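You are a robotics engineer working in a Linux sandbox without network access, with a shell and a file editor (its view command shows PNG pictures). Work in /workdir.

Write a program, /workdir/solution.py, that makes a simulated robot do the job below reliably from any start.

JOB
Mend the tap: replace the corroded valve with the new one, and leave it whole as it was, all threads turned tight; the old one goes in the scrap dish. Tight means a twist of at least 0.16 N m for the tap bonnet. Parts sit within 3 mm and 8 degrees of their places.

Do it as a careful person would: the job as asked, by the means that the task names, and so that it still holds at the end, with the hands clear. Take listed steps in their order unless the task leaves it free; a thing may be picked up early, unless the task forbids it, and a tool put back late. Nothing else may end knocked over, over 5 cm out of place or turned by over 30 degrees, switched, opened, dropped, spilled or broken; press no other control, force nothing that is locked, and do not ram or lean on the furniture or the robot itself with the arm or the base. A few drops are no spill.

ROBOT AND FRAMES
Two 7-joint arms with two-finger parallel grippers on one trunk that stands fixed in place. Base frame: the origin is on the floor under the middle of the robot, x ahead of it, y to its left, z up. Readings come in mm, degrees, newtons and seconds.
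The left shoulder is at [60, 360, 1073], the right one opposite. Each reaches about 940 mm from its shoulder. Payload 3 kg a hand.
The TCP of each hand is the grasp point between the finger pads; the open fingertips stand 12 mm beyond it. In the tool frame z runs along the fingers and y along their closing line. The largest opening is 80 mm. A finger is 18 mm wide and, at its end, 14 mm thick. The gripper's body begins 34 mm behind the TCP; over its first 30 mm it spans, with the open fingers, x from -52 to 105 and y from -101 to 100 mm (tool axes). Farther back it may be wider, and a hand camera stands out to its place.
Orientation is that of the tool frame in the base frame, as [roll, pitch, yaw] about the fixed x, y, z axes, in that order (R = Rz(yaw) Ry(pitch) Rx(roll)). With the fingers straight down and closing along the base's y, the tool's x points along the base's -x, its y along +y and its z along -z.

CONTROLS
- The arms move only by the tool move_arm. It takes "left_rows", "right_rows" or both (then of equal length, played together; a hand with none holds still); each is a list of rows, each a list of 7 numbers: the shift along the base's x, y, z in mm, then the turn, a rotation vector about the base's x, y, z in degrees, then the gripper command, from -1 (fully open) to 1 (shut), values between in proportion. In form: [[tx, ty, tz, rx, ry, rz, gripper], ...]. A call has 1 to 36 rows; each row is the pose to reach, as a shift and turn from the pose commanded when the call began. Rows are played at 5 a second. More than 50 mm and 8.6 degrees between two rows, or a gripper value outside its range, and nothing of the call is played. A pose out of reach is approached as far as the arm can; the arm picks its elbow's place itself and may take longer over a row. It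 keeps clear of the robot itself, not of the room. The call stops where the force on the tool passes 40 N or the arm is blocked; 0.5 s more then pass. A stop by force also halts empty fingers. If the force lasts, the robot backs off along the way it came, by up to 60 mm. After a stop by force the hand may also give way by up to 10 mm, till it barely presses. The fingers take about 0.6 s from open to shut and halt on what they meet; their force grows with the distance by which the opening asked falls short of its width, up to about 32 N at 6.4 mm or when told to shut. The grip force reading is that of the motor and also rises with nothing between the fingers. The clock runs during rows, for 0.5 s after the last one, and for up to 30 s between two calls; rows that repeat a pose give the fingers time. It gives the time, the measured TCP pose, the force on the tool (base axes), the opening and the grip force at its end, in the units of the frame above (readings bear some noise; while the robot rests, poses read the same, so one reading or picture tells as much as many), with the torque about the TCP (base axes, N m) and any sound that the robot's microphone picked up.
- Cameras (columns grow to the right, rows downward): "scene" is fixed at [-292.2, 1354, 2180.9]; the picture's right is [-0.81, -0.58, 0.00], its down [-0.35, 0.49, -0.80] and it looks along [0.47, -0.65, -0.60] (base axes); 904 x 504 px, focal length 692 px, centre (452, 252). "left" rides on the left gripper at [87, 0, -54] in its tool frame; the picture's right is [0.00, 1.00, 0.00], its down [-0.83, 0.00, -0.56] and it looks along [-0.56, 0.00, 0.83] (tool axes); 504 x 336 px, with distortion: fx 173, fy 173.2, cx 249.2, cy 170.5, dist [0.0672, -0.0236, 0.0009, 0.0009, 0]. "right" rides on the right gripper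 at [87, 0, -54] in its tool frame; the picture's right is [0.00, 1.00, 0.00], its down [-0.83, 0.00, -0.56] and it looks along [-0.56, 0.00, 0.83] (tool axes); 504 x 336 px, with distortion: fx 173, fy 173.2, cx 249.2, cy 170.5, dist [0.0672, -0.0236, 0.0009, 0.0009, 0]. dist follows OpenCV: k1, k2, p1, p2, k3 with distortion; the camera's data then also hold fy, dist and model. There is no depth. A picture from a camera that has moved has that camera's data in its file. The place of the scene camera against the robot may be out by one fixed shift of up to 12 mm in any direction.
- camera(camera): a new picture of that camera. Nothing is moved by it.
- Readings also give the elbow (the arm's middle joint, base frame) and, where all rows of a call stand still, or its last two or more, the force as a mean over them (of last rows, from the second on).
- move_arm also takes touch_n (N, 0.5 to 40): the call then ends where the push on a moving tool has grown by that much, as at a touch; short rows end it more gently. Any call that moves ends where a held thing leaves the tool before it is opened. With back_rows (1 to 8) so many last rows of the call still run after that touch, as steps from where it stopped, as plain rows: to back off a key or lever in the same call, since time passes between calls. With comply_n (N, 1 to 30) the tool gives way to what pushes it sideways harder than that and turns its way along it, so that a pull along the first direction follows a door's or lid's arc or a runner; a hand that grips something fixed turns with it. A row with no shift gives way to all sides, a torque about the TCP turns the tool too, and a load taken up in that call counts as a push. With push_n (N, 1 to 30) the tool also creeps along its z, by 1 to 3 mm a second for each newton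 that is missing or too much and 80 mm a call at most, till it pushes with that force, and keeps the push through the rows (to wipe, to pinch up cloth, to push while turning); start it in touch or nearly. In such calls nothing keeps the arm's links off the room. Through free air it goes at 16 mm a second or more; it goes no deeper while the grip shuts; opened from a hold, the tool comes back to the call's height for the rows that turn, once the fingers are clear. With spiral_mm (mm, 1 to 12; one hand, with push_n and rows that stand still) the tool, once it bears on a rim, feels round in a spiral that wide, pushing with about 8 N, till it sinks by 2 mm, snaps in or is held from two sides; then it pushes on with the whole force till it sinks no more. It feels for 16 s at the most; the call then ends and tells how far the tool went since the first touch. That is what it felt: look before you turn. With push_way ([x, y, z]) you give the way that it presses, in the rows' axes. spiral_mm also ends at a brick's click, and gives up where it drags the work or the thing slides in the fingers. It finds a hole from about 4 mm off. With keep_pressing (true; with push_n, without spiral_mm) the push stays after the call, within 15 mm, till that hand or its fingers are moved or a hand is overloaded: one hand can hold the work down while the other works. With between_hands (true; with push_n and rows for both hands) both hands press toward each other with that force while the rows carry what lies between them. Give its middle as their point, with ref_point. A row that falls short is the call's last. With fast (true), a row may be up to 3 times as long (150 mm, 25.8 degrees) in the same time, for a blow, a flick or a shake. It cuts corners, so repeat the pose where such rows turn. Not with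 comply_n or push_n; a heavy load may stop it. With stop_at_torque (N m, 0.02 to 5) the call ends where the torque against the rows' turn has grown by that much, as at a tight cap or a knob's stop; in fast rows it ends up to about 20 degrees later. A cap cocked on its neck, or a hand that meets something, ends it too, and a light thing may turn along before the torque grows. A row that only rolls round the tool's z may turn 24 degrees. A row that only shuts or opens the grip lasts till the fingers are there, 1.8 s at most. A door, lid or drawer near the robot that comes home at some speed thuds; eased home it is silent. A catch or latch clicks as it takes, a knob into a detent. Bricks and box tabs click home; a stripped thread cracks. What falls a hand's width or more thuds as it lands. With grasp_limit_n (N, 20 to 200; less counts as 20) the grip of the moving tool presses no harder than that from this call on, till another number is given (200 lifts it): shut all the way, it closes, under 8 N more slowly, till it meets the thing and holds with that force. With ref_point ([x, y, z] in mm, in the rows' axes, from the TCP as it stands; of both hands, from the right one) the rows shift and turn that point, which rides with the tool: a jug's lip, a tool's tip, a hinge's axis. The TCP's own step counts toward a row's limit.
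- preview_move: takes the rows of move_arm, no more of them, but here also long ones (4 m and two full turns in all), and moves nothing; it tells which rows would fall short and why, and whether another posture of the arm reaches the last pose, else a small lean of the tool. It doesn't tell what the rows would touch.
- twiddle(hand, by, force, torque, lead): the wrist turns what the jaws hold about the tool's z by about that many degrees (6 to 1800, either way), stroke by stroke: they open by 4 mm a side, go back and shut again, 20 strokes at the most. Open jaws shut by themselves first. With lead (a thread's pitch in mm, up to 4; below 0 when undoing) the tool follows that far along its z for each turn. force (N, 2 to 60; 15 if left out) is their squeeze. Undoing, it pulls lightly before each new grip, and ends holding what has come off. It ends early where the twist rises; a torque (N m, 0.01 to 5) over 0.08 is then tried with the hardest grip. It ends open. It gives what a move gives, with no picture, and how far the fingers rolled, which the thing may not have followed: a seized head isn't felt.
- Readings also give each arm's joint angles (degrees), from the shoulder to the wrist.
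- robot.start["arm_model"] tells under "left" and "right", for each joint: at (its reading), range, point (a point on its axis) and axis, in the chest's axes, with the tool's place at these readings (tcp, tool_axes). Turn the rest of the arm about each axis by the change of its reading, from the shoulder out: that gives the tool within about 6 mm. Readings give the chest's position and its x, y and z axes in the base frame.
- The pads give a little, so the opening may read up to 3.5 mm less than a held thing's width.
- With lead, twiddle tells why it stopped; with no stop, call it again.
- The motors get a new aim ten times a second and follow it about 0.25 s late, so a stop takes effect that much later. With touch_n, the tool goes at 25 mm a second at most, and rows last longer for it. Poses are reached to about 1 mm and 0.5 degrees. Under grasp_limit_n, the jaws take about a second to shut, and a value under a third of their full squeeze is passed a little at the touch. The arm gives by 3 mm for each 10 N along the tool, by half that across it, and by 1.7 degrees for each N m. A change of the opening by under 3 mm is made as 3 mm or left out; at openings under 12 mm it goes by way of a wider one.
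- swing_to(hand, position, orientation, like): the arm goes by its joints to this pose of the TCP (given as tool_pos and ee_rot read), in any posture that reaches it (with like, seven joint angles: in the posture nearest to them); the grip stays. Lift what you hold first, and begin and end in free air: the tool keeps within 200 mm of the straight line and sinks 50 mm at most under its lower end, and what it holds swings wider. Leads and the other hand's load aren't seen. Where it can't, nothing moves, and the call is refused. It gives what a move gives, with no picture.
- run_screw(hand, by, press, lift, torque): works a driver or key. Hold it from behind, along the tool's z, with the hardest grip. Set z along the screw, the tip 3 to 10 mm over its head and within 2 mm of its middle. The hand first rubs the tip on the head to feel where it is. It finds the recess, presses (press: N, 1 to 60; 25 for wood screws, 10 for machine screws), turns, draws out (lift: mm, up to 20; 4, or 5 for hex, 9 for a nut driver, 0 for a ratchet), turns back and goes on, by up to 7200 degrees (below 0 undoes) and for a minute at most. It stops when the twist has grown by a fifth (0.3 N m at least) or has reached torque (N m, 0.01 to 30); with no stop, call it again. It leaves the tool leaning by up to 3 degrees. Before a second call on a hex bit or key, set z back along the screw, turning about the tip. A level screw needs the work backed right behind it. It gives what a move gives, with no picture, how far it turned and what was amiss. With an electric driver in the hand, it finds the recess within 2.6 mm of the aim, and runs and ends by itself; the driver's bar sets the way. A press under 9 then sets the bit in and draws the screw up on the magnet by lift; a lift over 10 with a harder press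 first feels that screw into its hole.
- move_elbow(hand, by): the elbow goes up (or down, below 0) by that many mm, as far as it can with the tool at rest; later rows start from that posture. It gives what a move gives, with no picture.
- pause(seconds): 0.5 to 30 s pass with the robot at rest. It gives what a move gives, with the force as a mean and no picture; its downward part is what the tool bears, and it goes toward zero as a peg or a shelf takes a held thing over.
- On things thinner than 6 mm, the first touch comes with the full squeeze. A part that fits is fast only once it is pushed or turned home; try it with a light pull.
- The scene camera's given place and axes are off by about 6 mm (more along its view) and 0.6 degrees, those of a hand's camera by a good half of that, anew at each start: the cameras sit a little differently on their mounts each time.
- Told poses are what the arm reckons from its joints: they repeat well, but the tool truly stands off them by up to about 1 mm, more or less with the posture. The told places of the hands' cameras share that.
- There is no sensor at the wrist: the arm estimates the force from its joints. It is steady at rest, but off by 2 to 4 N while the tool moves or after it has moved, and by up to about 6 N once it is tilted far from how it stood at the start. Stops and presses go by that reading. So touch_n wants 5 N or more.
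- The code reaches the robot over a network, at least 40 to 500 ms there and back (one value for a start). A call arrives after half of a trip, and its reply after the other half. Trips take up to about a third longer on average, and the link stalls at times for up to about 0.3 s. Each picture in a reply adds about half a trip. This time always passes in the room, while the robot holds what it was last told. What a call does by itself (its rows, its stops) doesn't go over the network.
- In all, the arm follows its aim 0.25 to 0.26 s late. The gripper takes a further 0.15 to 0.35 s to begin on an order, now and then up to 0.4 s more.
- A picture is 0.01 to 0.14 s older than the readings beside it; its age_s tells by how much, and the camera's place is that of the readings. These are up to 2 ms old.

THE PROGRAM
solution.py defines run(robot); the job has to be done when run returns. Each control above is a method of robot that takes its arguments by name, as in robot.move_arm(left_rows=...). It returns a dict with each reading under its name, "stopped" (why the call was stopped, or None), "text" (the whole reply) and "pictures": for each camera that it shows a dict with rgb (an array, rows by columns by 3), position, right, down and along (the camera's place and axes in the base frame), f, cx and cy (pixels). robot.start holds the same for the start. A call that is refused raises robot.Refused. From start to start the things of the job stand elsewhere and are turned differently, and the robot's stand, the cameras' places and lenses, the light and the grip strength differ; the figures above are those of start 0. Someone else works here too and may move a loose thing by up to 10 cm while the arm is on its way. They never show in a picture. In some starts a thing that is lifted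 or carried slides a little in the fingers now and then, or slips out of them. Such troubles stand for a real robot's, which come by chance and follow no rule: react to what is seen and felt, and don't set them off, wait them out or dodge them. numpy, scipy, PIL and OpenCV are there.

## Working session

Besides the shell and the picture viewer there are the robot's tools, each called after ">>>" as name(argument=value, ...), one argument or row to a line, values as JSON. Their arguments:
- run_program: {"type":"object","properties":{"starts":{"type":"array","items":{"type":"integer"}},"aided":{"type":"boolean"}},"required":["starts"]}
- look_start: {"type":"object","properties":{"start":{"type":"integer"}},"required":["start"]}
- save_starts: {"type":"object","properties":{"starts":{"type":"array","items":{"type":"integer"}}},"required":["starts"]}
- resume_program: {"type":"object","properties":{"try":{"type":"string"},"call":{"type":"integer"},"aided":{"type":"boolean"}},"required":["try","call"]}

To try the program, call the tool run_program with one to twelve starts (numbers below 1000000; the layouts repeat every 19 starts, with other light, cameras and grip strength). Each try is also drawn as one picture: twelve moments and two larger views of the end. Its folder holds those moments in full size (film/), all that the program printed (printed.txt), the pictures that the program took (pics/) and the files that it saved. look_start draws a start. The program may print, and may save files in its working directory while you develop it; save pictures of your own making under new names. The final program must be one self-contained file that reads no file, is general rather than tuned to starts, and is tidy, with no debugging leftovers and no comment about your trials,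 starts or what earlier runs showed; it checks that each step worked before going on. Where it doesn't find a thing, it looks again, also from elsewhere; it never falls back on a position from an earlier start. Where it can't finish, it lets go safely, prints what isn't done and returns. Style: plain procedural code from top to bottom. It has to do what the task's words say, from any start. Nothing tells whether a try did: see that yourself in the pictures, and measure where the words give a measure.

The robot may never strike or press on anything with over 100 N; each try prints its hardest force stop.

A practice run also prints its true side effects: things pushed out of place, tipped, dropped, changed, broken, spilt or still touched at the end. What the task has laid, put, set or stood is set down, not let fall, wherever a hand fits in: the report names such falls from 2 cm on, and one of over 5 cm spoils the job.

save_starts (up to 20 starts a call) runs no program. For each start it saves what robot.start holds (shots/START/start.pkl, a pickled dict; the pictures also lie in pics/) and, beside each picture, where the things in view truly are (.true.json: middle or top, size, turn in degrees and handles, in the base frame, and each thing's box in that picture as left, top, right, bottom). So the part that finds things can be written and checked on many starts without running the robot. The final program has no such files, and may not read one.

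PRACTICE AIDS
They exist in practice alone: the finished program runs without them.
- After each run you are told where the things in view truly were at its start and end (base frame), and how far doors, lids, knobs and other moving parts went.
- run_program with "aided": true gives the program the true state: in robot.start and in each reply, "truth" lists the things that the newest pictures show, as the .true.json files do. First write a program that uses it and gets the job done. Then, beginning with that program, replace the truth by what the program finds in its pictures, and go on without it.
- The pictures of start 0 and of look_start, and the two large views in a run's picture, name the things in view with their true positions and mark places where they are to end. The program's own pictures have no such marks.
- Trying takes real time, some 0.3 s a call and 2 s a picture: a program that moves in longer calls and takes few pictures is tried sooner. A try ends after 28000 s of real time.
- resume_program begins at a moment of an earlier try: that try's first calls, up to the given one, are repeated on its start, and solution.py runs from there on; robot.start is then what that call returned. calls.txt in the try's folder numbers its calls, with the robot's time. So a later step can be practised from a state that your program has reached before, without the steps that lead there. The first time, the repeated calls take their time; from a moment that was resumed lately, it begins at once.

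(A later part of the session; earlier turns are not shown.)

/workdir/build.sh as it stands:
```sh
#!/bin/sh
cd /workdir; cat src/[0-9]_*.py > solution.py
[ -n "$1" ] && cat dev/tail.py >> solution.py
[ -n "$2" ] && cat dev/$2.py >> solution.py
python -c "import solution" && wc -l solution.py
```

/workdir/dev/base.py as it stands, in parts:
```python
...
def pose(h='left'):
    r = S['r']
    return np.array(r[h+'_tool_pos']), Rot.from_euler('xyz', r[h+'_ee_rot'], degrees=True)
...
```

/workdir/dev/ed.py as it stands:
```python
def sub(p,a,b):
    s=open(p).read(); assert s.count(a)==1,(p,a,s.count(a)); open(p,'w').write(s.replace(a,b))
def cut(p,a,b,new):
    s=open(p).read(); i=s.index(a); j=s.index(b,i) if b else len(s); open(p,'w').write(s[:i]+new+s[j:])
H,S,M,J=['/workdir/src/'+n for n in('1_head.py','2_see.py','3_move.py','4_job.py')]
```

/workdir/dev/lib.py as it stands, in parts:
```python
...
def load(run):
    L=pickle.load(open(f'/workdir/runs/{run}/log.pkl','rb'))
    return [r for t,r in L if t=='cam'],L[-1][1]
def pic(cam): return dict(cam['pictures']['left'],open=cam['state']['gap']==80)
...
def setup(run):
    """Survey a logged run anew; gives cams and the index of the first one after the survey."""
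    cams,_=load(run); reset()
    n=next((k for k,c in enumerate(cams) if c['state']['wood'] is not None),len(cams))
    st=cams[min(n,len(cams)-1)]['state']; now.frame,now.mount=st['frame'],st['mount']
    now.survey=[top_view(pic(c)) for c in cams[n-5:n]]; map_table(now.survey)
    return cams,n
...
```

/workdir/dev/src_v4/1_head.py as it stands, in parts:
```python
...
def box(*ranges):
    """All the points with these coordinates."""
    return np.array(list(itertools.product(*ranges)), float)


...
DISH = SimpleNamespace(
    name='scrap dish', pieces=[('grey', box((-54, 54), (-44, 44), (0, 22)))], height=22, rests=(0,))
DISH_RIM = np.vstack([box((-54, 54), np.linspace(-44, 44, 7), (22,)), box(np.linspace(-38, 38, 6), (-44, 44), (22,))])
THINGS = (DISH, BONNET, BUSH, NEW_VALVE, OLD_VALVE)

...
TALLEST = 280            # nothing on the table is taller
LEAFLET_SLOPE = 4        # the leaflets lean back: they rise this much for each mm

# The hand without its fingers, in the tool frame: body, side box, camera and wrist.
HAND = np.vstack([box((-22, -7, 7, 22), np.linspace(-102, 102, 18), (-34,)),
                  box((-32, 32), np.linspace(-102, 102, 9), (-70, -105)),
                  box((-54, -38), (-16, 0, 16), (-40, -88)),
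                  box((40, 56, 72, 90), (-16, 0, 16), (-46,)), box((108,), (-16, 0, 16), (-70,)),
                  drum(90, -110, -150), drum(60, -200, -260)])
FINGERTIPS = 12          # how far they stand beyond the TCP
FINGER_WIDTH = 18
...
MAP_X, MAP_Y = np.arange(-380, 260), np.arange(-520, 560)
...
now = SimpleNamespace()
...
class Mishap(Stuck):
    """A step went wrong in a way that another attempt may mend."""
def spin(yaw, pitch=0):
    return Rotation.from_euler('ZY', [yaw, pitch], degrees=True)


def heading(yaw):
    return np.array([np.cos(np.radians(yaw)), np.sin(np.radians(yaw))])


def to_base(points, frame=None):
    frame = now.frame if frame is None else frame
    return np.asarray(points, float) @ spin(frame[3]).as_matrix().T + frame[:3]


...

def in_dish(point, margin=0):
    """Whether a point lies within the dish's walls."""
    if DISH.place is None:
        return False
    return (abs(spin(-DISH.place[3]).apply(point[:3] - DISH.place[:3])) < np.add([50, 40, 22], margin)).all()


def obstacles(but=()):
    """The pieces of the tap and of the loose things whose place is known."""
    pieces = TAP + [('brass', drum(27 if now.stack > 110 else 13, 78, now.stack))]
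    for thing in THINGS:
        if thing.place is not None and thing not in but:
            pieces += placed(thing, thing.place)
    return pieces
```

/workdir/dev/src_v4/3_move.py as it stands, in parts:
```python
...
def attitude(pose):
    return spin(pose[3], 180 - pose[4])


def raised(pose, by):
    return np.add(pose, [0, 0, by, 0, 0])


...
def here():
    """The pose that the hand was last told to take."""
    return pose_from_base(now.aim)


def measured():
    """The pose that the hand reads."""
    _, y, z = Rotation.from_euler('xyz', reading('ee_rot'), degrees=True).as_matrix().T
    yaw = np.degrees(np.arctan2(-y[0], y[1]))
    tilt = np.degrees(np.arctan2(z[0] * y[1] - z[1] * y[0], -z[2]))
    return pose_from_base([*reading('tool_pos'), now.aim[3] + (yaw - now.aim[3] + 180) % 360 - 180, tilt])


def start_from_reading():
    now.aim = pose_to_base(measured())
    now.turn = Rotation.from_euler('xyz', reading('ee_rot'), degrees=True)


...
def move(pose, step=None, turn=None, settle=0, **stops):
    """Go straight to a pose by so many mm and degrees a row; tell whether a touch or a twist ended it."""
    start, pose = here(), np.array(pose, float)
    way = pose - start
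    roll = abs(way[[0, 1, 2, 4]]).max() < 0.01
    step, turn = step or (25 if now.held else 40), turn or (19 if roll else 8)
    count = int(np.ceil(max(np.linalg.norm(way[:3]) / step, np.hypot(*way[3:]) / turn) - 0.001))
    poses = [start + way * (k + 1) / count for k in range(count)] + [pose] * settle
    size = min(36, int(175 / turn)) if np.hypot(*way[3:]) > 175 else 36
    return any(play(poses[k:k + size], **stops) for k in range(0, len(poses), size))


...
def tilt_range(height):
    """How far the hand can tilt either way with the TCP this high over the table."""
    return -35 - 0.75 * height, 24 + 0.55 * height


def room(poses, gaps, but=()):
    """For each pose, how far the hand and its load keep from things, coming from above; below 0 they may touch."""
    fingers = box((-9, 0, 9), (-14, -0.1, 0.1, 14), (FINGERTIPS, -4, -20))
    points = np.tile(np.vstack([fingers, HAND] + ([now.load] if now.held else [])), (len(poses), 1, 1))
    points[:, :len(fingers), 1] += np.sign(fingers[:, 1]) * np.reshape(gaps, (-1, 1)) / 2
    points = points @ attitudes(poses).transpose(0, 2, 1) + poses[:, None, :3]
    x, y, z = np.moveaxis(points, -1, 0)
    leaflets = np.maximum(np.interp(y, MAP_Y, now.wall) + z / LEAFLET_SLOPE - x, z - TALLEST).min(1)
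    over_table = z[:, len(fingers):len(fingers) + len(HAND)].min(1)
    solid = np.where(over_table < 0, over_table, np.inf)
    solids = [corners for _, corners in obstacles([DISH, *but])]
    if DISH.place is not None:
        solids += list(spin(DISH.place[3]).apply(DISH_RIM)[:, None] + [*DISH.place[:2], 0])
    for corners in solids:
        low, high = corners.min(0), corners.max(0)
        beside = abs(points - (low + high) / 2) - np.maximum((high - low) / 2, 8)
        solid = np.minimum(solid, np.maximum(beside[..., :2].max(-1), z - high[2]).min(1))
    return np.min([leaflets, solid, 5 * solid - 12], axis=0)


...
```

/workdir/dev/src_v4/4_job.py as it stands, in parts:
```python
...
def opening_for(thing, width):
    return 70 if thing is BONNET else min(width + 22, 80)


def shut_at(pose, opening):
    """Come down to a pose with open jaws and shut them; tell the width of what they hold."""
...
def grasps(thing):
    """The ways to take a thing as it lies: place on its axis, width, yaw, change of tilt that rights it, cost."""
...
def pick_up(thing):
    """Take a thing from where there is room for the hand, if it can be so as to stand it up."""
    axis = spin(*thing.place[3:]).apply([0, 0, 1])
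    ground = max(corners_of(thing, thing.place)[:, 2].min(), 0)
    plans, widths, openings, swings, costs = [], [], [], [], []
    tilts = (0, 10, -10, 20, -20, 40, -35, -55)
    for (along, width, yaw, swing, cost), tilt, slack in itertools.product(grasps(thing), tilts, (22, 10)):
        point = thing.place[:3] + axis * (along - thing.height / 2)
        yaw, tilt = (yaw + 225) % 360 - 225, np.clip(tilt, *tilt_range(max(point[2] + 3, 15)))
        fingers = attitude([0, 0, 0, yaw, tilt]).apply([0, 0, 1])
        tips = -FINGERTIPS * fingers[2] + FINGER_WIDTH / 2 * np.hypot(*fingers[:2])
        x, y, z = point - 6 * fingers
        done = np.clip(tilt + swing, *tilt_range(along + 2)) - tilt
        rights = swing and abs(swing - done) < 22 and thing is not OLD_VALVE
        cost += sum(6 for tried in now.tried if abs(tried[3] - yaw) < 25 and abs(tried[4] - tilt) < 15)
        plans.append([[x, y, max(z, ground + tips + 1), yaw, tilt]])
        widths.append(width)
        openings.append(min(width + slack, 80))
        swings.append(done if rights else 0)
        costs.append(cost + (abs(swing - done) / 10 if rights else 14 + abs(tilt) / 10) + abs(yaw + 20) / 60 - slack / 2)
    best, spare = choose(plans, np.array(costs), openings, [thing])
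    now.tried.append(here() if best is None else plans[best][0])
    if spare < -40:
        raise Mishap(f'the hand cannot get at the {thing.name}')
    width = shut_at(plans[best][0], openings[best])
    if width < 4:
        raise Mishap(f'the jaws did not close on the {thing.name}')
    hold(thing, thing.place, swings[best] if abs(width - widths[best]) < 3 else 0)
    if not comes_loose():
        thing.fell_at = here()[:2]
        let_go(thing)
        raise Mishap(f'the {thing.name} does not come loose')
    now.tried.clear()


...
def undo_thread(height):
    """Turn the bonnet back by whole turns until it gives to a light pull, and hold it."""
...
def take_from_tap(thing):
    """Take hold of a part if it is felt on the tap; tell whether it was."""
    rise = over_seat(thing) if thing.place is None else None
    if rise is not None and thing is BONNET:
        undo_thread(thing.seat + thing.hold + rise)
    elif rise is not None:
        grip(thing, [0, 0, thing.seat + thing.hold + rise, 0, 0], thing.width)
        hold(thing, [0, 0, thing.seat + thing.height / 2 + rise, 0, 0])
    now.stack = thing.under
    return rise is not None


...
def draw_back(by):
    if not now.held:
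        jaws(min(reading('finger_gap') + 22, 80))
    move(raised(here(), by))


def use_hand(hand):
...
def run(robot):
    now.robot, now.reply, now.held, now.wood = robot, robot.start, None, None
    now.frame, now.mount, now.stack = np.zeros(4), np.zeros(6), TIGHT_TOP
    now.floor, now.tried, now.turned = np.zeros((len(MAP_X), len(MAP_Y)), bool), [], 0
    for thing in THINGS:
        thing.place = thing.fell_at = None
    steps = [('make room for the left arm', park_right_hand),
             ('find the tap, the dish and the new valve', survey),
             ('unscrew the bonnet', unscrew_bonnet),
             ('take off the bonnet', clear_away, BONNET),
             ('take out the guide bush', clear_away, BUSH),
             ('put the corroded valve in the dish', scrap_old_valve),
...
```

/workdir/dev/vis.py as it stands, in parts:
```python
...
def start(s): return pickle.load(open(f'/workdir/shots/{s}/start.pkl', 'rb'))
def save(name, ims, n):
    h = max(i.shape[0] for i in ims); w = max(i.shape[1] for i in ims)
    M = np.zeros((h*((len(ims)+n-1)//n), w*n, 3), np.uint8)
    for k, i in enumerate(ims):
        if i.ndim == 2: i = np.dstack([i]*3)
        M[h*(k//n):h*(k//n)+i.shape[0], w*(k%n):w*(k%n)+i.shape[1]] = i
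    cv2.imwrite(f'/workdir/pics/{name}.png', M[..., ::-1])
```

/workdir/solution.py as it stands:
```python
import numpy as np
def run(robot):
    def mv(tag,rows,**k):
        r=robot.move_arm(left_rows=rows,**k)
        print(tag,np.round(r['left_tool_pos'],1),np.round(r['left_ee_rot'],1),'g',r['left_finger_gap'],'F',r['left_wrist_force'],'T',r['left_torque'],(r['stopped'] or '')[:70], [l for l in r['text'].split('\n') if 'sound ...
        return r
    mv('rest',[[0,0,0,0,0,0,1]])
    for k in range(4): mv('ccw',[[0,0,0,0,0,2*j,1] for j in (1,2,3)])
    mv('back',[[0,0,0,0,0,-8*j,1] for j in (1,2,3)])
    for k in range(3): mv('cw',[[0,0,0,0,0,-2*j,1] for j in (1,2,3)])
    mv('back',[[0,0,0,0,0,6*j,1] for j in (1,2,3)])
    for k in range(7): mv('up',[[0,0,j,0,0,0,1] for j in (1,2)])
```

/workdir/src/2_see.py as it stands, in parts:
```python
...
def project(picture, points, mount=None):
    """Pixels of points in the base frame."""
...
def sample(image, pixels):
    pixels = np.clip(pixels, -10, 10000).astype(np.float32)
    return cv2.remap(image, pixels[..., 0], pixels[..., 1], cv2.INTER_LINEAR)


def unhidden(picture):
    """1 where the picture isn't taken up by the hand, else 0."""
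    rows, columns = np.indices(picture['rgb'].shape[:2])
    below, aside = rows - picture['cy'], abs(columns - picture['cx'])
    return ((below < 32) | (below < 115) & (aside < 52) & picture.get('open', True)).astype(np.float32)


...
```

View /workdir/pics/a.png

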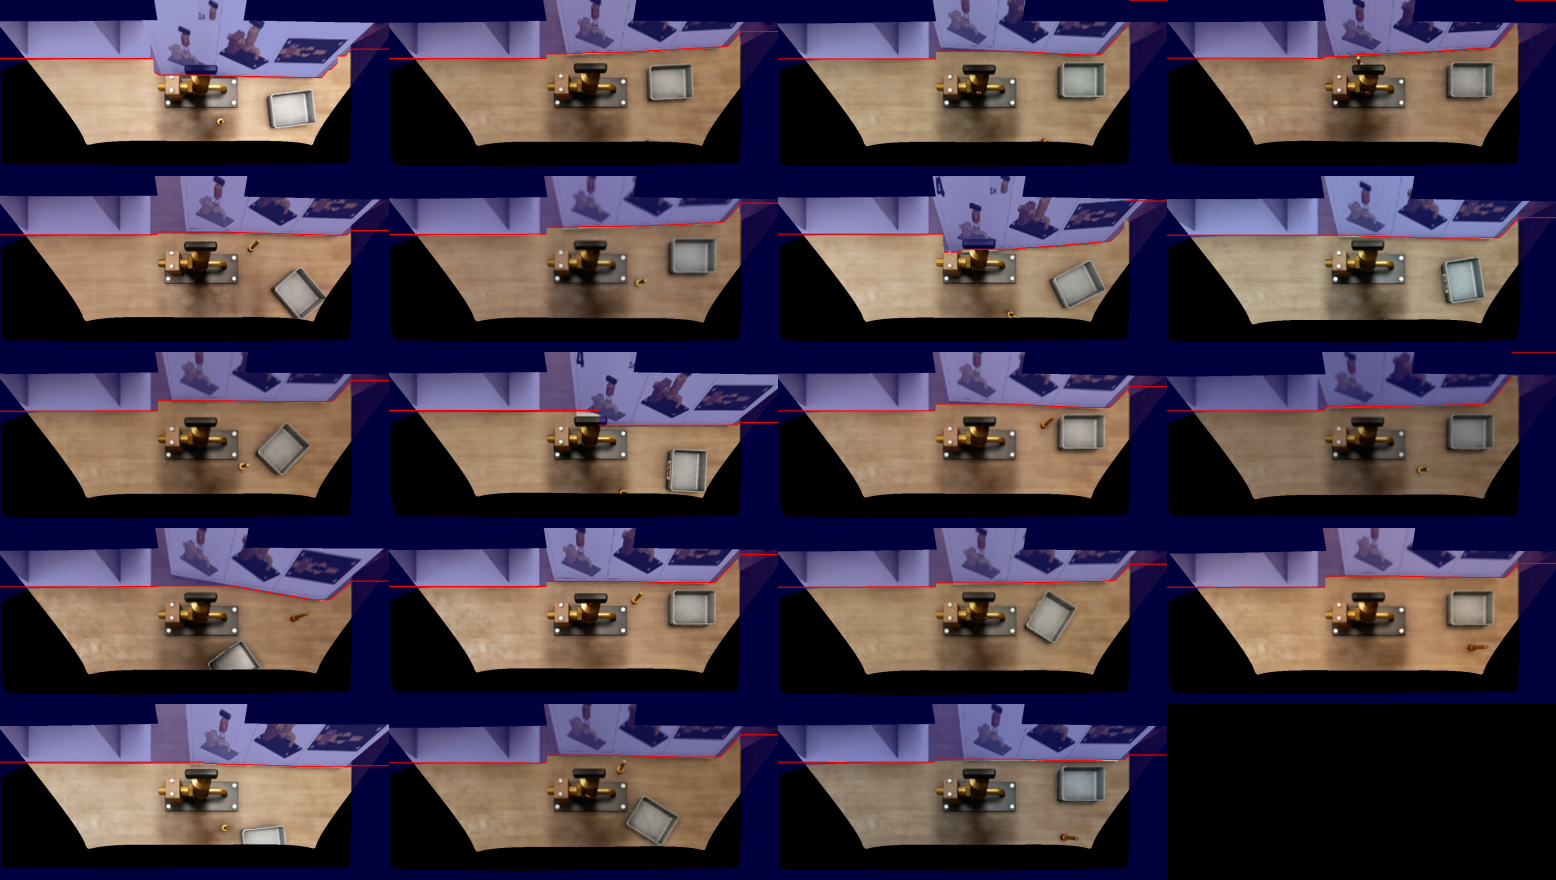

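```bash
cd /workdir/dev; cat > w7.py <<'E'
from lib import *
runs={}
for r in sorted(glob.glob('/workdir/runs/02[2-7]_*/log.pkl')):
    n=r.split('/')[-2]; runs[int(n.split('start')[1])%19]=n
for lay in (0,6,9,2,12,16):
    cams,n=setup(runs[lay]); ps=[pic(c) for c in cams[n-5:n]]
    ys=np.arange(-200,-20,1.); zs=np.arange(10,140,1.)
    w=np.polyval(np.polyfit(MAP_Y[(MAP_Y>-220)&(MAP_Y<-70)],now.wall[(MAP_Y>-220)&(MAP_Y<-70)],1),ys)
    res=[]
    for deg in range(0,60,2):
      for off in (-6,-3,0,3,6):
        P=np.stack(np.broadcast_arrays(w[None]+off+zs[:,None]*np.tan(np.radians(deg)),ys[None],zs[:,None]),-1)
        I=[];V=[]
        for p in ps:
            px=project(p,to_base(P)); I.append(sample(p['rgb'][...,1].astype(np.float32),px)); V.append(sample(unhidden(p),px)>.99)
        c=[]
        for a,b in itertools.combinations(range(5),2):
            m=V[a]&V[b]
            if m.sum()>3000: c.append(np.corrcoef(I[a][m],I[b][m])[0,1])
        res.append((np.mean(c) if c else 0,deg,off))
    print(lay,np.round(sorted(res)[-3:],2).tolist(), now.wall[(MAP_Y>-60)&(MAP_Y<60)].min())
E
python w7.py
```

```text
0 [[0.9, 26.0, 0.0], [0.9, 30.0, -6.0], [0.9, 28.0, -3.0]] 48
6 [[0.88, 26.0, 0.0], [0.88, 30.0, -6.0], [0.88, 28.0, -3.0]] 48
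9 [[0.94, 28.0, -3.0], [0.94, 28.0, 0.0], [0.94, 30.0, -3.0]] 56
2 [[0.98, 24.0, 6.0], [0.98, 20.0, 6.0], [0.98, 22.0, 6.0]] 117
12 [[0.88, 22.0, 6.0], [0.89, 26.0, 6.0], [0.89, 24.0, 6.0]] 99
16 [[0.84, 24.0, 3.0], [0.84, 24.0, 6.0], [0.85, 22.0, 6.0]] 92
```

```bash
cd /workdir/dev; python - <<'E'
import json,numpy as np
from PIL import Image
c=json.load(open('../start0/pics/000_scene.json')); 
p=np.array(c['position']);A=np.array([c['right'],c['down'],c['along']])
def ray(u,v): return np.array([(u-c['cx'])/c['f'],(v-c['cy'])/c['f'],1])@A
def atz(u,v,z=740): r=ray(u,v); return p+r*(z-p[2])/r[2]
def aty(u,v,y): r=ray(u,v); return p+r*(y-p[1])/r[1]
a,b,d=atz(262,411),atz(368,322),atz(216,383); print(a,b,d)
print(aty(228,338,a[1]),aty(325,273,b[1]))
e,f=atz(385,322),atz(465,262); print(e,f); print(aty(339,231,e[1]))
im=Image.open('../start0/pics/000_scene.png').crop((190,160,500,430)).resize((1240,1080),Image.LANCZOS); im.save('../pics/a.png')
E
```

```text
[828.17352673 652.8777618  740.        ] [828.34229199 225.49741961 740.        ] [1007.40368075  658.81635818  740.        ]
[897.71705416 652.8777618  968.32759959] [991.40480458 225.49741961 856.28128967]
[785.96868962 195.28632139 740.        ] [ 757.59145442 -194.52788751  740.        ]
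[ 939.97299755  195.28632139 1017.40358422]
```

View /workdir/pics/a.png

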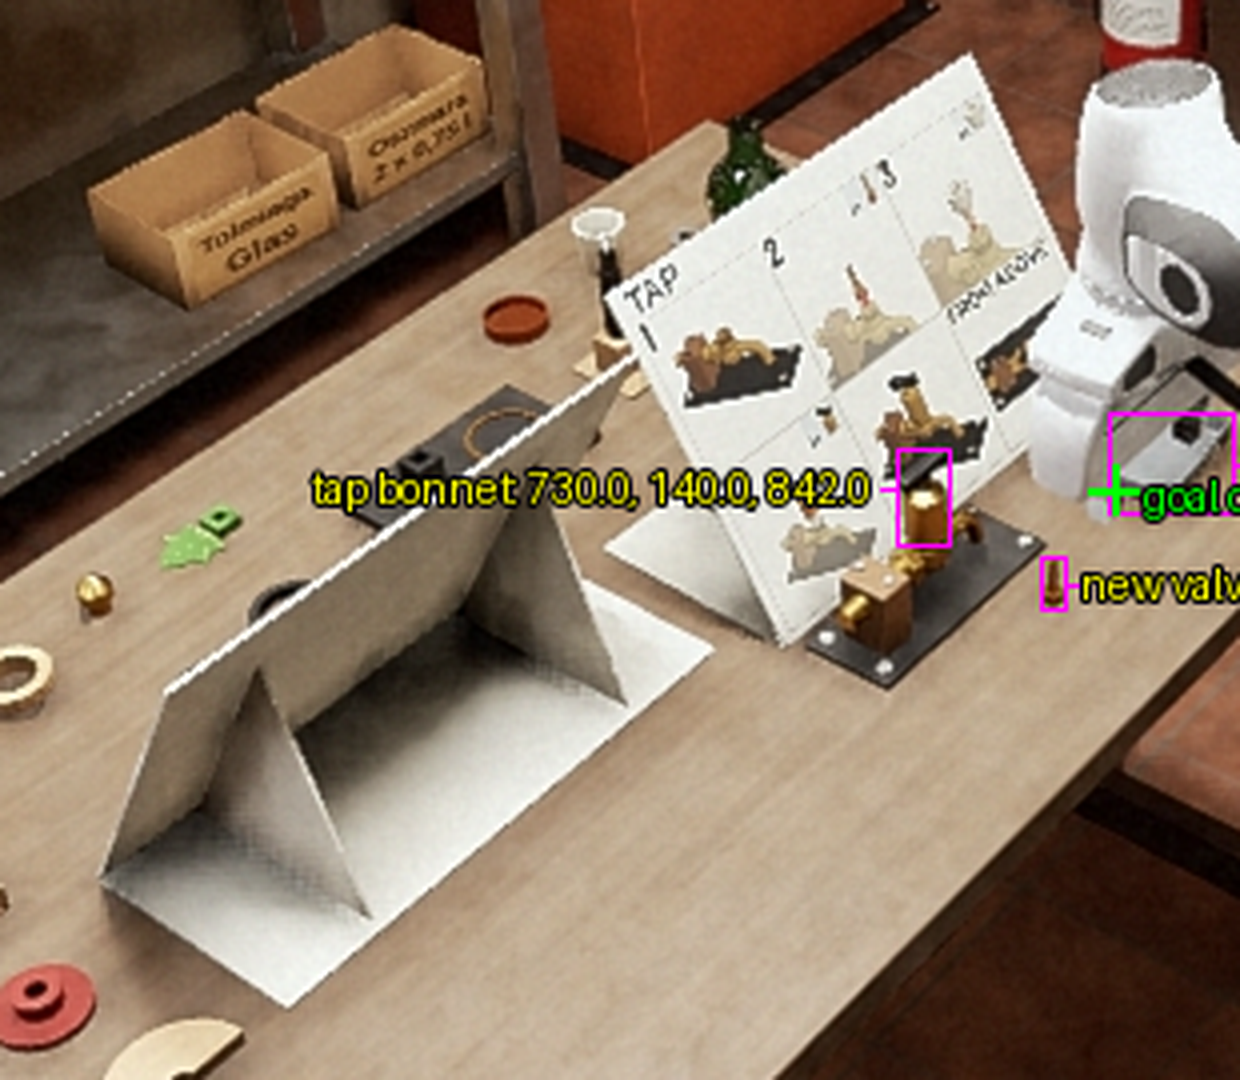

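```bash
cd /workdir/dev; python - <<'E'
from ed import *
sub(H,"LEAFLET_SLOPE = 4        # the leaflets lean back: they rise this much for each mm\n",
 "LEAFLET_SLOPE = 2.4      # the leaflets lean back: they rise this much for each mm\nLEAFLET_SETBACK = 75     # but their tops may stand no farther than this behind their feet\n")
sub(H,"DISH_RIM = np.vstack([box((-54, 54), np.linspace(-44, 44, 7), (22,)), box(np.linspace(-38, 38, 6), (-44, 44), (22,))])\n","")
cut(M,"    leaflets = np.maximum(","    return np.min([leaflets",'''    setback = np.minimum(z / LEAFLET_SLOPE, LEAFLET_SETBACK)
    leaflets = np.maximum(np.interp(y, MAP_Y, now.wall) + setback - x, z - TALLEST).min(1)
    over_table = z[:, len(fingers):len(fingers) + len(HAND)].min(1)
    solid = np.where(over_table < 0, over_table, np.inf)
    for _, corners in obstacles([DISH, *but]):
        low, high = corners.min(0), corners.max(0)
        beside = abs(points - (low + high) / 2) - np.maximum((high - low) / 2, 8)
        solid = np.minimum(solid, np.maximum(beside[..., :2].max(-1), z - high[2]).min(1))

    # What is lower than the dish's rim has to be all inside its walls or all outside.
    if DISH.place is not None:
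        beyond = beyond_dish(points)
        sides = [np.maximum(side - 2, z - DISH.height).min(1) for side in (beyond, -beyond)]
        solid = np.minimum(solid, np.maximum(*sides))
''')
cut(H,"def in_dish(","def obstacles(",'''def beyond_dish(points):
    """How far outside the middle of the dish's walls points are; below 0 they are inside."""
    return (abs((points - DISH.place[:3]) @ spin(DISH.place[3]).as_matrix())[..., :2] - [52, 42]).max(-1)


def in_dish(point, margin=-2):
    return DISH.place is not None and beyond_dish(point[:3]) < margin and point[2] < DISH.height + 13 + margin


''')
sub(M,"roll = abs(way[[0, 1, 2, 4]]).max() < 0.01","roll = abs(np.r_[way[:3], start[4], pose[4]]).max() < 0.01")
sub(J,"""    move(raised(here(), by))

""","""    move(raised(here(), by), settle=3)
    if np.linalg.norm((measured() - here())[:3]) > 1:
        start_from_reading()

""")
sub(J,"""        undo_thread(thing.seat + thing.hold + rise)
""","""        # A bonnet that has dropped onto the neck turns back only once it is turned in a little.
        height = thing.seat + thing.hold + rise
        shut_at([0, 0, height, 50, 0], opening_for(thing, thing.width))
        move([0, 0, height, 15, 0])
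        move([0, 0, height, 60, 0])
        undo_thread(height)
""")
sub(J,"bool), [], 0","bool), [], 10")
cut(J,"    tilts = (0, 10, -10,","        done = np.clip",'''    options = itertools.product(grasps(thing), (0, 10, -10, 20, -20, 40, -35, -55), (22, 10), (0, -4, 4))
    for (along, width, yaw, swing, cost), tilt, slack, aside in options:
        point = thing.place[:3] + axis * (along - thing.height / 2) + [*aside * heading(yaw), 0]
        yaw, tilt = (yaw + 225) % 360 - 225, np.clip(tilt, *tilt_range(max(point[2] + 3, 15)))
        fingers = attitude([0, 0, 0, yaw, tilt]).apply([0, 0, 1])
        tips = -FINGERTIPS * fingers[2] + FINGER_WIDTH / 2 * np.hypot(*fingers[:2])
        x, y, z = point - 6 * fingers
''')
sub(J,"        cost += sum(6 for tried in now.tried if abs(tried[3] - yaw) < 25 and abs(tried[4] - tilt) < 15)\n",
"        cost += 1.5 * abs(aside) + sum(5 + 5 * (abs(tried[4] - tilt) < 15) for tried in now.tried if abs(tried[3] - yaw) < 25)\n")
sub(J,"""    if width < 4:
        raise Mishap(f'the jaws did not close on the {thing.name}')
""","""    if width < 4 or width > widths[best] + 2 and in_dish(thing.place, 20):
        raise Mishap(f'the jaws did not close on the {thing.name} alone')
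""")
E
cd ..; grep -n "in_dish" src/*; ./build.sh dev; for f in runs/0{1,2}*/trace.txt; do grep -H "left the tool\|slipped out" $f | grep -v "^.*! [a-z_]* Mishap" | head -3 | cut -c6-75; done | tail -50
```

```text
src/1_head.py:134:def in_dish(point, margin=-2):
src/2_see.py:255:    return place[2] > 12 and (on_tap or in_dish(place, 20) and abs(place[4]) < 110)
src/2_see.py:277:        grounds = [DISH_FLOOR if in_dish(np.r_[spot, 0]) and thing is not DISH else 0]
src/4_job.py:221:    if width < 4 or width > widths[best] + 2 and in_dish(thing.place, 20):
src/4_job.py:331:        if in_dish(locate(OLD_VALVE)) and (OLD_VALVE.fell_at is None or len(now.tried) > 1):
src/4_job.py:343:    if not in_dish(locate(OLD_VALVE)):
1186 solution.py
020_start102/trace.txt: 181.1    #119 [-0.3 0.2 149.6 -0.3 20.0] e g0.
022_start114/trace.txt: 315.4    #193 [-141.5 -41.0 107.8 0.1 0.3] e g
022_start117/trace.txt: 301.8    #194 [-61.4 -198.3 128.0 0.1 0.0] e g
022_start117/trace.txt: 341.3    #226 [-64.7 -209.2 106.9 0.2 -0.2] e 
022_start118/trace.txt: 216.6    #126 [0.3 0.2 135.1 0.0 -0.2] e g0.0 
022_start123/trace.txt: 280.4    #169 [-0.8 -0.4 127.6 -0.2 -0.3] e g0
024_start1/trace.txt: 235.8    #125 [-0.3 0.1 134.9 -0.2 0.0] e g0.0 F
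024_start1/trace.txt: 430.9      #262 [-158.7 -92.9 67.6 -17.7 19.9] e
024_start1/trace.txt: 828.3  #525 [-93.7 217.4 171.2 -25.3 0.1] e g0.0
024_start4/trace.txt: 170.7     #100 [-97.0 -41.5 142.7 0.2 0.4] e g0.
024_start4/trace.txt: 227.9     #152 [-137.9 -50.8 51.8 -1.2 0.6] e g0
024_start4/trace.txt: 453.5      #347 [-140.1 119.1 76.7 -101.1 -46.8]
024_start5/trace.txt: 266.4  #170 [-41.3 -130.0 111.7 -75.0 0.1] e g0.
024_start6/trace.txt: 223.9    #126 [-15.9 -91.0 135.0 -5.1 -0.0] e g0
025_start0/trace.txt:1271.4      #928 [-100.2 139.2 16.2 -0.1 0.2] e g
025_start1/trace.txt: 747.0     #463 [-95.8 133.7 52.6 14.9 -0.2] e g0
025_start1/trace.txt:1127.8   #709 [-151.8 123.4 135.5 -0.1 -0.0] e g0
025_start2/trace.txt: 204.8    #128 [-2.1 -112.1 135.0 -6.0 4.1] e g0.
025_start4/trace.txt: 369.3     #257 [-128.3 130.0 80.3 -87.4 -40.3] e
025_start5/trace.txt: 557.6  #382 [-80.5 140.7 134.8 0.2 0.0] e g0.0 F
025_start6/trace.txt: 184.8     #99 [-100.2 140.3 142.6 -0.1 0.1] e g0
025_start6/trace.txt: 674.0     #439 [-99.9 141.0 53.1 -59.8 0.2] e g0
025_start6/trace.txt: 721.8     #473 [-100.5 140.3 53.3 -59.9 0.3] e g
026_start11/trace.txt: 432.5    #284 [3.0 -144.0 135.1 -7.7 10.2] e g0
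026_start6/trace.txt: 477.3   #301 [-139.3 -40.1 125.7 -0.0 0.1] e g0.
026_start9/trace.txt: 352.9   #243 [-0.7 -1.0 125.3 -0.2 -0.3] e g0.0 
026_start9/trace.txt: 664.8      #479 [-25.8 139.5 84.0 -87.2 1.5] e g
027_start18/trace.txt: 195.5     #117 [-100.1 140.1 56.4 0.1 0.1] e g0
```

```bash
cd /workdir; ./build.sh dev stress
```

```text
1205 solution.py
```

>>> run_program(
  starts=[8,9,11,13,14,2,3,7,6,0],
  aided=true,
)

```text
start 8: the program ran to its end; ended at 1313 s after 865 calls; force stops 0; side effects: none; picture: runs/029_start8/film.png
truly, at the start (base frame, mm): new valve middle [671.0, 29.0, 762.0], turned -166.0 degrees; tap bonnet middle [730.0, 140.0, 842.0], turned -90.0 degrees; scrap top [715.0, -75.0, 744.0], turned -44.0 degrees; scrap dish middle [715.0, -75.0, 751.0], turned -44.0 degrees
truly, at the end (base frame, mm): new valve middle [731.0, 140.0, 820.0], turned 108.0 degrees; guide bush middle [730.0, 140.0, 820.0], turned -81.0 degrees; tap bonnet middle [730.0, 140.0, 842.0], turned -91.0 degrees; corroded valve middle [708.0, -67.0, 751.0], turned -149.0 degrees; scrap top [715.0, -75.0, 744.0], turned -44.0 degrees; tap leaflet middle [947.0, 8.0, 873.0], turned -91.0 degrees; scrap dish middle [715.0, -75.0, 751.0], turned -44.0 degrees; siphon leaflet middle [921.0, 490.0, 873.0], turned 90.0 degrees
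Mishap: own drop of the bonnet.
Mishap: own drop of the guide bush.
Mishap: own drop of the corroded valve.
Mishap: the jaws did not close on the corroded valve alone.
Mishap: own drop of the corroded valve.
Mishap: own drop of the new valve.
Mishap: own drop of the guide bush.
Mishap: own drop of the guide bush.
Mishap: own drop of the bonnet.
The tap is mended.

start 9: the program ran to its end; ended at 853 s after 562 calls; force stops 0; side effects: none; picture: runs/029_start9/film.png
truly, at the start (base frame, mm): new valve middle [600.0, 52.0, 762.0], turned -92.0 degrees; tap bonnet middle [730.0, 140.0, 842.0], turned -90.0 degrees; scrap top [658.0, -116.0, 744.0], turned 177.0 degrees; scrap dish middle [658.0, -116.0, 751.0], turned 177.0 degrees; tap leaflet middle [880.0, -36.0, 873.0], turned -90.0 degrees
truly, at the end (base frame, mm): new valve middle [730.0, 140.0, 820.0], turned -92.0 degrees; guide bush middle [730.0, 139.0, 820.0], turned -67.0 degrees; tap bonnet middle [730.0, 140.0, 842.0], turned -91.0 degrees; corroded valve middle [658.0, -117.0, 766.0], turned -150.0 degrees; scrap top [658.0, -116.0, 744.0], turned 177.0 degrees; tap leaflet middle [880.0, -36.0, 873.0], turned -90.0 degrees; scrap dish middle [658.0, -116.0, 751.0], turned 177.0 degrees; siphon leaflet middle [921.0, 490.0, 873.0], turned 90.0 degrees; square iron post middle [1120.0, 65.0, 813.0], turned 90.0 degrees
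Mishap: own drop of the bonnet.
Mishap: own drop of the bonnet.
Mishap: own drop of the guide bush.
Mishap: own drop of the guide bush.
Mishap: own drop of the guide bush.
Mishap: own drop of the corroded valve.
Mishap: own drop of the corroded valve.
Mishap: own drop of the new valve.
The tap is mended.

start 11: the program ran to its end; ended at 353 s after 218 calls; force stops 0; side effects: ct bush on the floor; picture: runs/029_start11/film.png
truly, at the start (base frame, mm): new valve middle [661.0, -2.0, 762.0], turned 179.0 degrees; tap bonnet middle [730.0, 140.0, 842.0], turned -90.0 degrees; scrap top [760.0, -130.0, 744.0], turned -90.0 degrees; scrap dish middle [760.0, -130.0, 751.0], turned -90.0 degrees
truly, at the end (base frame, mm): new valve middle [661.0, -2.0, 762.0], turned 179.0 degrees; guide bush middle [287.0, -139.0, 11.0], turned -164.0 degrees; tap bonnet middle [710.0, 420.0, 772.0], turned -90.0 degrees; corroded valve middle [730.0, 140.0, 820.0], turned -90.0 degrees; scrap top [760.0, -130.0, 744.0], turned -90.0 degrees; tap leaflet middle [932.0, 42.0, 873.0], turned -89.0 degrees; scrap dish middle [760.0, -130.0, 751.0], turned -90.0 degrees; square iron post middle [1120.0, 65.0, 813.0], turned 90.0 degrees; siphon leaflet middle [921.0, 490.0, 873.0], turned 90.0 degrees; siphon foot middle [1120.0, 240.0, 768.0], turned 90.0 degrees; siphon flask middle [1120.0, -110.0, 823.0], turned -90.0 degrees
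Mishap: own drop of the bonnet.
Mishap: own drop of the bonnet.
Mishap: own drop of the guide bush.
Stopped: the guide bush is not to be found. Not done: take out the guide bush; put the corroded valve in the dish; put in the new valve; put back the guide bush; put on the bonnet; screw the bonnet tight.

start 13: the program ran to its end; ended at 840 s after 532 calls; force stops 0; side effects: ct valve old was dropped, not set down; picture: runs/029_start13/film.png
truly, at the start (base frame, mm): new valve middle [784.0, 18.0, 762.0], turned -134.0 degrees; tap bonnet middle [730.0, 140.0, 842.0], turned -90.0 degrees; scrap top [760.0, -130.0, 744.0], turned -90.0 degrees; scrap dish middle [760.0, -130.0, 751.0], turned -90.0 degrees; siphon leaflet middle [921.0, 490.0, 873.0], turned 90.0 degrees
truly, at the end (base frame, mm): new valve middle [730.0, 140.0, 820.0], turned 61.0 degrees; guide bush middle [729.0, 140.0, 820.0], turned -99.0 degrees; tap bonnet middle [730.0, 140.0, 842.0], turned 89.0 degrees; corroded valve middle [747.0, -93.0, 751.0], turned 80.0 degrees; scrap top [760.0, -131.0, 744.0], turned -90.0 degrees; tap leaflet middle [935.0, 25.0, 873.0], turned -91.0 degrees; scrap dish middle [760.0, -131.0, 751.0], turned -90.0 degrees; siphon leaflet middle [921.0, 490.0, 873.0], turned 90.0 degrees
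Mishap: own drop of the corroded valve.
Mishap: the fingers met something on their way down.
Mishap: the hand cannot get at the corroded valve.
Mishap: own drop of the new valve.
Mishap: own drop of the bonnet.
Mishap: own drop of the bonnet.
The tap is mended.

start 14: the program ran to its end; ended at 853 s after 535 calls; force stops 1, the hardest at 40 N; side effects: none; picture: runs/029_start14/film.png
truly, at the start (base frame, mm): new valve middle [537.0, -85.0, 762.0], turned 64.0 degrees; tap bonnet middle [680.0, 90.0, 842.0], turned -90.0 degrees; scrap top [686.0, -96.0, 744.0], turned 148.0 degrees; scrap dish middle [686.0, -96.0, 751.0], turned 148.0 degrees; tap leaflet middle [881.0, -48.0, 873.0], turned -89.0 degrees
truly, at the end (base frame, mm): new valve middle [680.0, 90.0, 820.0], turned 64.0 degrees; guide bush middle [681.0, 90.0, 820.0], turned -36.0 degrees; tap bonnet middle [680.0, 90.0, 842.0], turned -91.0 degrees; corroded valve middle [685.0, -97.0, 766.0], turned -63.0 degrees; scrap top [686.0, -96.0, 744.0], turned 148.0 degrees; tap leaflet middle [881.0, -48.0, 873.0], turned -89.0 degrees; scrap dish middle [686.0, -96.0, 751.0], turned 148.0 degrees; siphon leaflet middle [871.0, 440.0, 873.0], turned 90.0 degrees
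Mishap: own drop of the guide bush.
Mishap: own drop of the guide bush.
Mishap: own drop of the corroded valve.
Mishap: own drop of the corroded valve.
Mishap: own drop of the new valve.
Mishap: own drop of the bonnet.
The tap is mended.

start 2: the program ran to its end; ended at 638 s after 494 calls; force stops 0; side effects: ct bush on the floor; picture: runs/029_start2/film.png
truly, at the start (base frame, mm): new valve middle [546.0, 11.0, 762.0], turned 55.0 degrees; tap bonnet middle [680.0, 190.0, 842.0], turned -90.0 degrees; scrap top [710.0, -80.0, 744.0], turned -90.0 degrees; scrap dish middle [710.0, -80.0, 751.0], turned -90.0 degrees; tap leaflet middle [890.0, 82.0, 873.0], turned -93.0 degrees
truly, at the end (base frame, mm): new valve middle [680.0, 190.0, 820.0], turned 54.0 degrees; tap bonnet middle [656.0, 469.0, 758.0], turned -73.0 degrees; corroded valve middle [714.0, -81.0, 751.0], turned -97.0 degrees; scrap top [710.0, -80.0, 744.0], turned -90.0 degrees; tap leaflet middle [890.0, 82.0, 873.0], turned -93.0 degrees; scrap dish middle [710.0, -80.0, 751.0], turned -90.0 degrees; siphon leaflet middle [871.0, 540.0, 873.0], turned 90.0 degrees; siphon flask middle [1070.0, -60.0, 823.0], turned -90.0 degrees
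Mishap: own drop of the bonnet.
Mishap: the bonnet slipped out of the fingers.
Mishap: own drop of the bonnet.
Mishap: own drop of the guide bush.
Mishap: own drop of the guide bush.
Mishap: own drop of the corroded valve.
Mishap: own drop of the corroded valve.
Mishap: own drop of the new valve.
Mishap: own drop of the guide bush.
Stopped: the guide bush is not to be found. Not done: put back the guide bush; put on the bonnet; screw the bonnet tight.

start 3: the program ran to its end; ended at 602 s after 455 calls; force stops 0; side effects: none; picture: runs/029_start3/film.png
truly, at the start (base frame, mm): new valve middle [451.0, 114.0, 762.0], turned 153.0 degrees; tap bonnet middle [380.0, 90.0, 842.0], turned -90.0 degrees; scrap top [410.0, -180.0, 744.0], turned -90.0 degrees; tap leaflet middle [587.0, -23.0, 873.0], turned -87.0 degrees; siphon leaflet middle [571.0, 440.0, 873.0], turned 90.0 degrees; siphon flask middle [770.0, -160.0, 823.0], turned -90.0 degrees; scrap dish middle [410.0, -180.0, 751.0], turned -90.0 degrees; parts holder middle [770.0, -78.0, 768.0], turned 90.0 degrees; siphon foot middle [770.0, 190.0, 768.0], turned 90.0 degrees; ring arm middle [760.0, 424.0, 746.0], turned 90.0 degrees
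truly, at the end (base frame, mm): new valve middle [230.0, 56.0, 747.0], turned 116.0 degrees; guide bush middle [301.0, -90.0, 749.0], turned -28.0 degrees; tap bonnet middle [401.0, 430.0, 772.0], turned -120.0 degrees; corroded valve middle [411.0, -181.0, 766.0], turned -115.0 degrees; scrap top [410.0, -180.0, 744.0], turned -90.0 degrees; scrap dish middle [410.0, -180.0, 751.0], turned -90.0 degrees; tap leaflet middle [587.0, -23.0, 873.0], turned -87.0 degrees
Mishap: own drop of the guide bush.
Mishap: the hand did not get to its aim (out of reach).
Mishap: own drop of the guide bush.
Mishap: the hand did not get to its aim (out of reach).
Mishap: own drop of the guide bush.
Mishap: own drop of the corroded valve.
Mishap: own drop of the corroded valve.
Mishap: own drop of the new valve.
Mishap: the fingers met something on their way down.
Mishap: the hand cannot get at the new valve.
Stopped: the new valve cannot be set down. Not done: put in the new valve; put back the guide bush; put on the bonnet; screw the bonnet tight.

start 7: the program ran to its end; ended at 829 s after 521 calls; force stops 0; side effects: none; picture: runs/029_start7/film.png
truly, at the start (base frame, mm): new valve middle [535.0, 99.0, 762.0], turned -25.0 degrees; tap bonnet middle [680.0, 140.0, 842.0], turned -90.0 degrees; scrap top [647.0, -111.0, 744.0], turned -171.0 degrees; scrap dish middle [647.0, -111.0, 751.0], turned -171.0 degrees
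truly, at the end (base frame, mm): guide bush middle [680.0, 140.0, 820.0], turned 101.0 degrees; tap bonnet middle [680.0, 140.0, 842.0], turned -91.0 degrees; corroded valve middle [646.0, -112.0, 766.0], turned -135.0 degrees; scrap top [647.0, -111.0, 744.0], turned -171.0 degrees; tap leaflet middle [863.0, 10.0, 873.0], turned -91.0 degrees; scrap dish middle [647.0, -111.0, 751.0], turned -171.0 degrees; siphon leaflet middle [871.0, 490.0, 873.0], turned 90.0 degrees
Mishap: own drop of the bonnet.
Mishap: own drop of the bonnet.
Mishap: own drop of the corroded valve.
Mishap: own drop of the new valve.
Mishap: own drop of the guide bush.
The tap is mended.

start 6: the program ran to its end; ended at 1186 s after 734 calls; force stops 4, the hardest at 43 N; side effects: none; picture: runs/029_start6/film.png
truly, at the start (base frame, mm): new valve middle [605.0, 56.0, 762.0], turned -168.0 degrees; tap bonnet middle [730.0, 140.0, 842.0], turned -90.0 degrees; scrap top [684.0, -120.0, 744.0], turned -63.0 degrees; scrap dish middle [684.0, -120.0, 751.0], turned -63.0 degrees; tap leaflet middle [883.0, 17.0, 873.0], turned -85.0 degrees
truly, at the end (base frame, mm): new valve middle [730.0, 140.0, 820.0], turned 152.0 degrees; guide bush middle [730.0, 140.0, 820.0], turned -90.0 degrees; tap bonnet middle [730.0, 140.0, 842.0], turned -91.0 degrees; corroded valve middle [685.0, -120.0, 766.0], turned -90.0 degrees; scrap top [684.0, -120.0, 744.0], turned -63.0 degrees; tap leaflet middle [883.0, 17.0, 873.0], turned -85.0 degrees; scrap dish middle [684.0, -120.0, 751.0], turned -63.0 degrees; siphon leaflet middle [921.0, 490.0, 873.0], turned 90.0 degrees; square iron post middle [1120.0, 65.0, 813.0], turned 90.0 degrees
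Mishap: own drop of the bonnet.
Mishap: the hand did not get to its aim (stopped in row 7 (left hand): the force on the tool passed its limit at 40 N (the readings are from after the stop); the commanded pose is now the measured one).
Mishap: the hand did not get to its aim (stopped in row 7 (left hand): the force on the tool passed its limit at 43 N (the readings are from after the stop); the commanded pose is now the measured one).
Mishap: the hand did not get to its aim (stopped in row 7 (left hand): the force on the tool passed its limit at 41 N (the readings are from after the stop); the commanded pose is now the measured one).
Mishap: the hand did not get to its aim (stopped in row 2 (left hand): the force on the tool passed its limit at 40 N (the readings are from after the stop); the commanded pose is now the measured one).
Mishap: own drop of the bonnet.
Mishap: own drop of the corroded valve.
Mishap: own drop of the corroded valve.
Mishap: own drop of the new valve.
Mishap: the bonnet slipped out of the fingers.
Mishap: the bonnet did not go in.
Mishap: the bonnet slipped out of the fingers.
The tap is mended.

start 0: the program ran to its end; ended at 627 s after 456 calls; force stops 0; side effects: ct bush on the floor; picture: runs/029_start0/film.png
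truly, at the start (base frame, mm): new valve middle [651.0, 87.0, 762.0], turned -177.0 degrees; tap bonnet middle [730.0, 140.0, 842.0], turned -90.0 degrees; scrap top [684.0, -100.0, 744.0], turned -83.0 degrees; scrap dish middle [684.0, -100.0, 751.0], turned -83.0 degrees
truly, at the end (base frame, mm): new valve middle [730.0, 140.0, 820.0], turned -177.0 degrees; tap bonnet middle [690.0, 419.0, 772.0], turned -90.0 degrees; corroded valve middle [683.0, -100.0, 766.0], turned -101.0 degrees; scrap top [684.0, -100.0, 744.0], turned -83.0 degrees; tap leaflet middle [872.0, 36.0, 873.0], turned -91.0 degrees; scrap dish middle [684.0, -100.0, 751.0], turned -83.0 degrees
Mishap: own drop of the guide bush.
Mishap: own drop of the guide bush.
Mishap: own drop of the corroded valve.
Mishap: own drop of the new valve.
Mishap: the guide bush is not felt where it is seen.
Mishap: own drop of the guide bush.
Stopped: the guide bush is not to be found. Not done: put back the guide bush; put on the bonnet; screw the bonnet tight.
```

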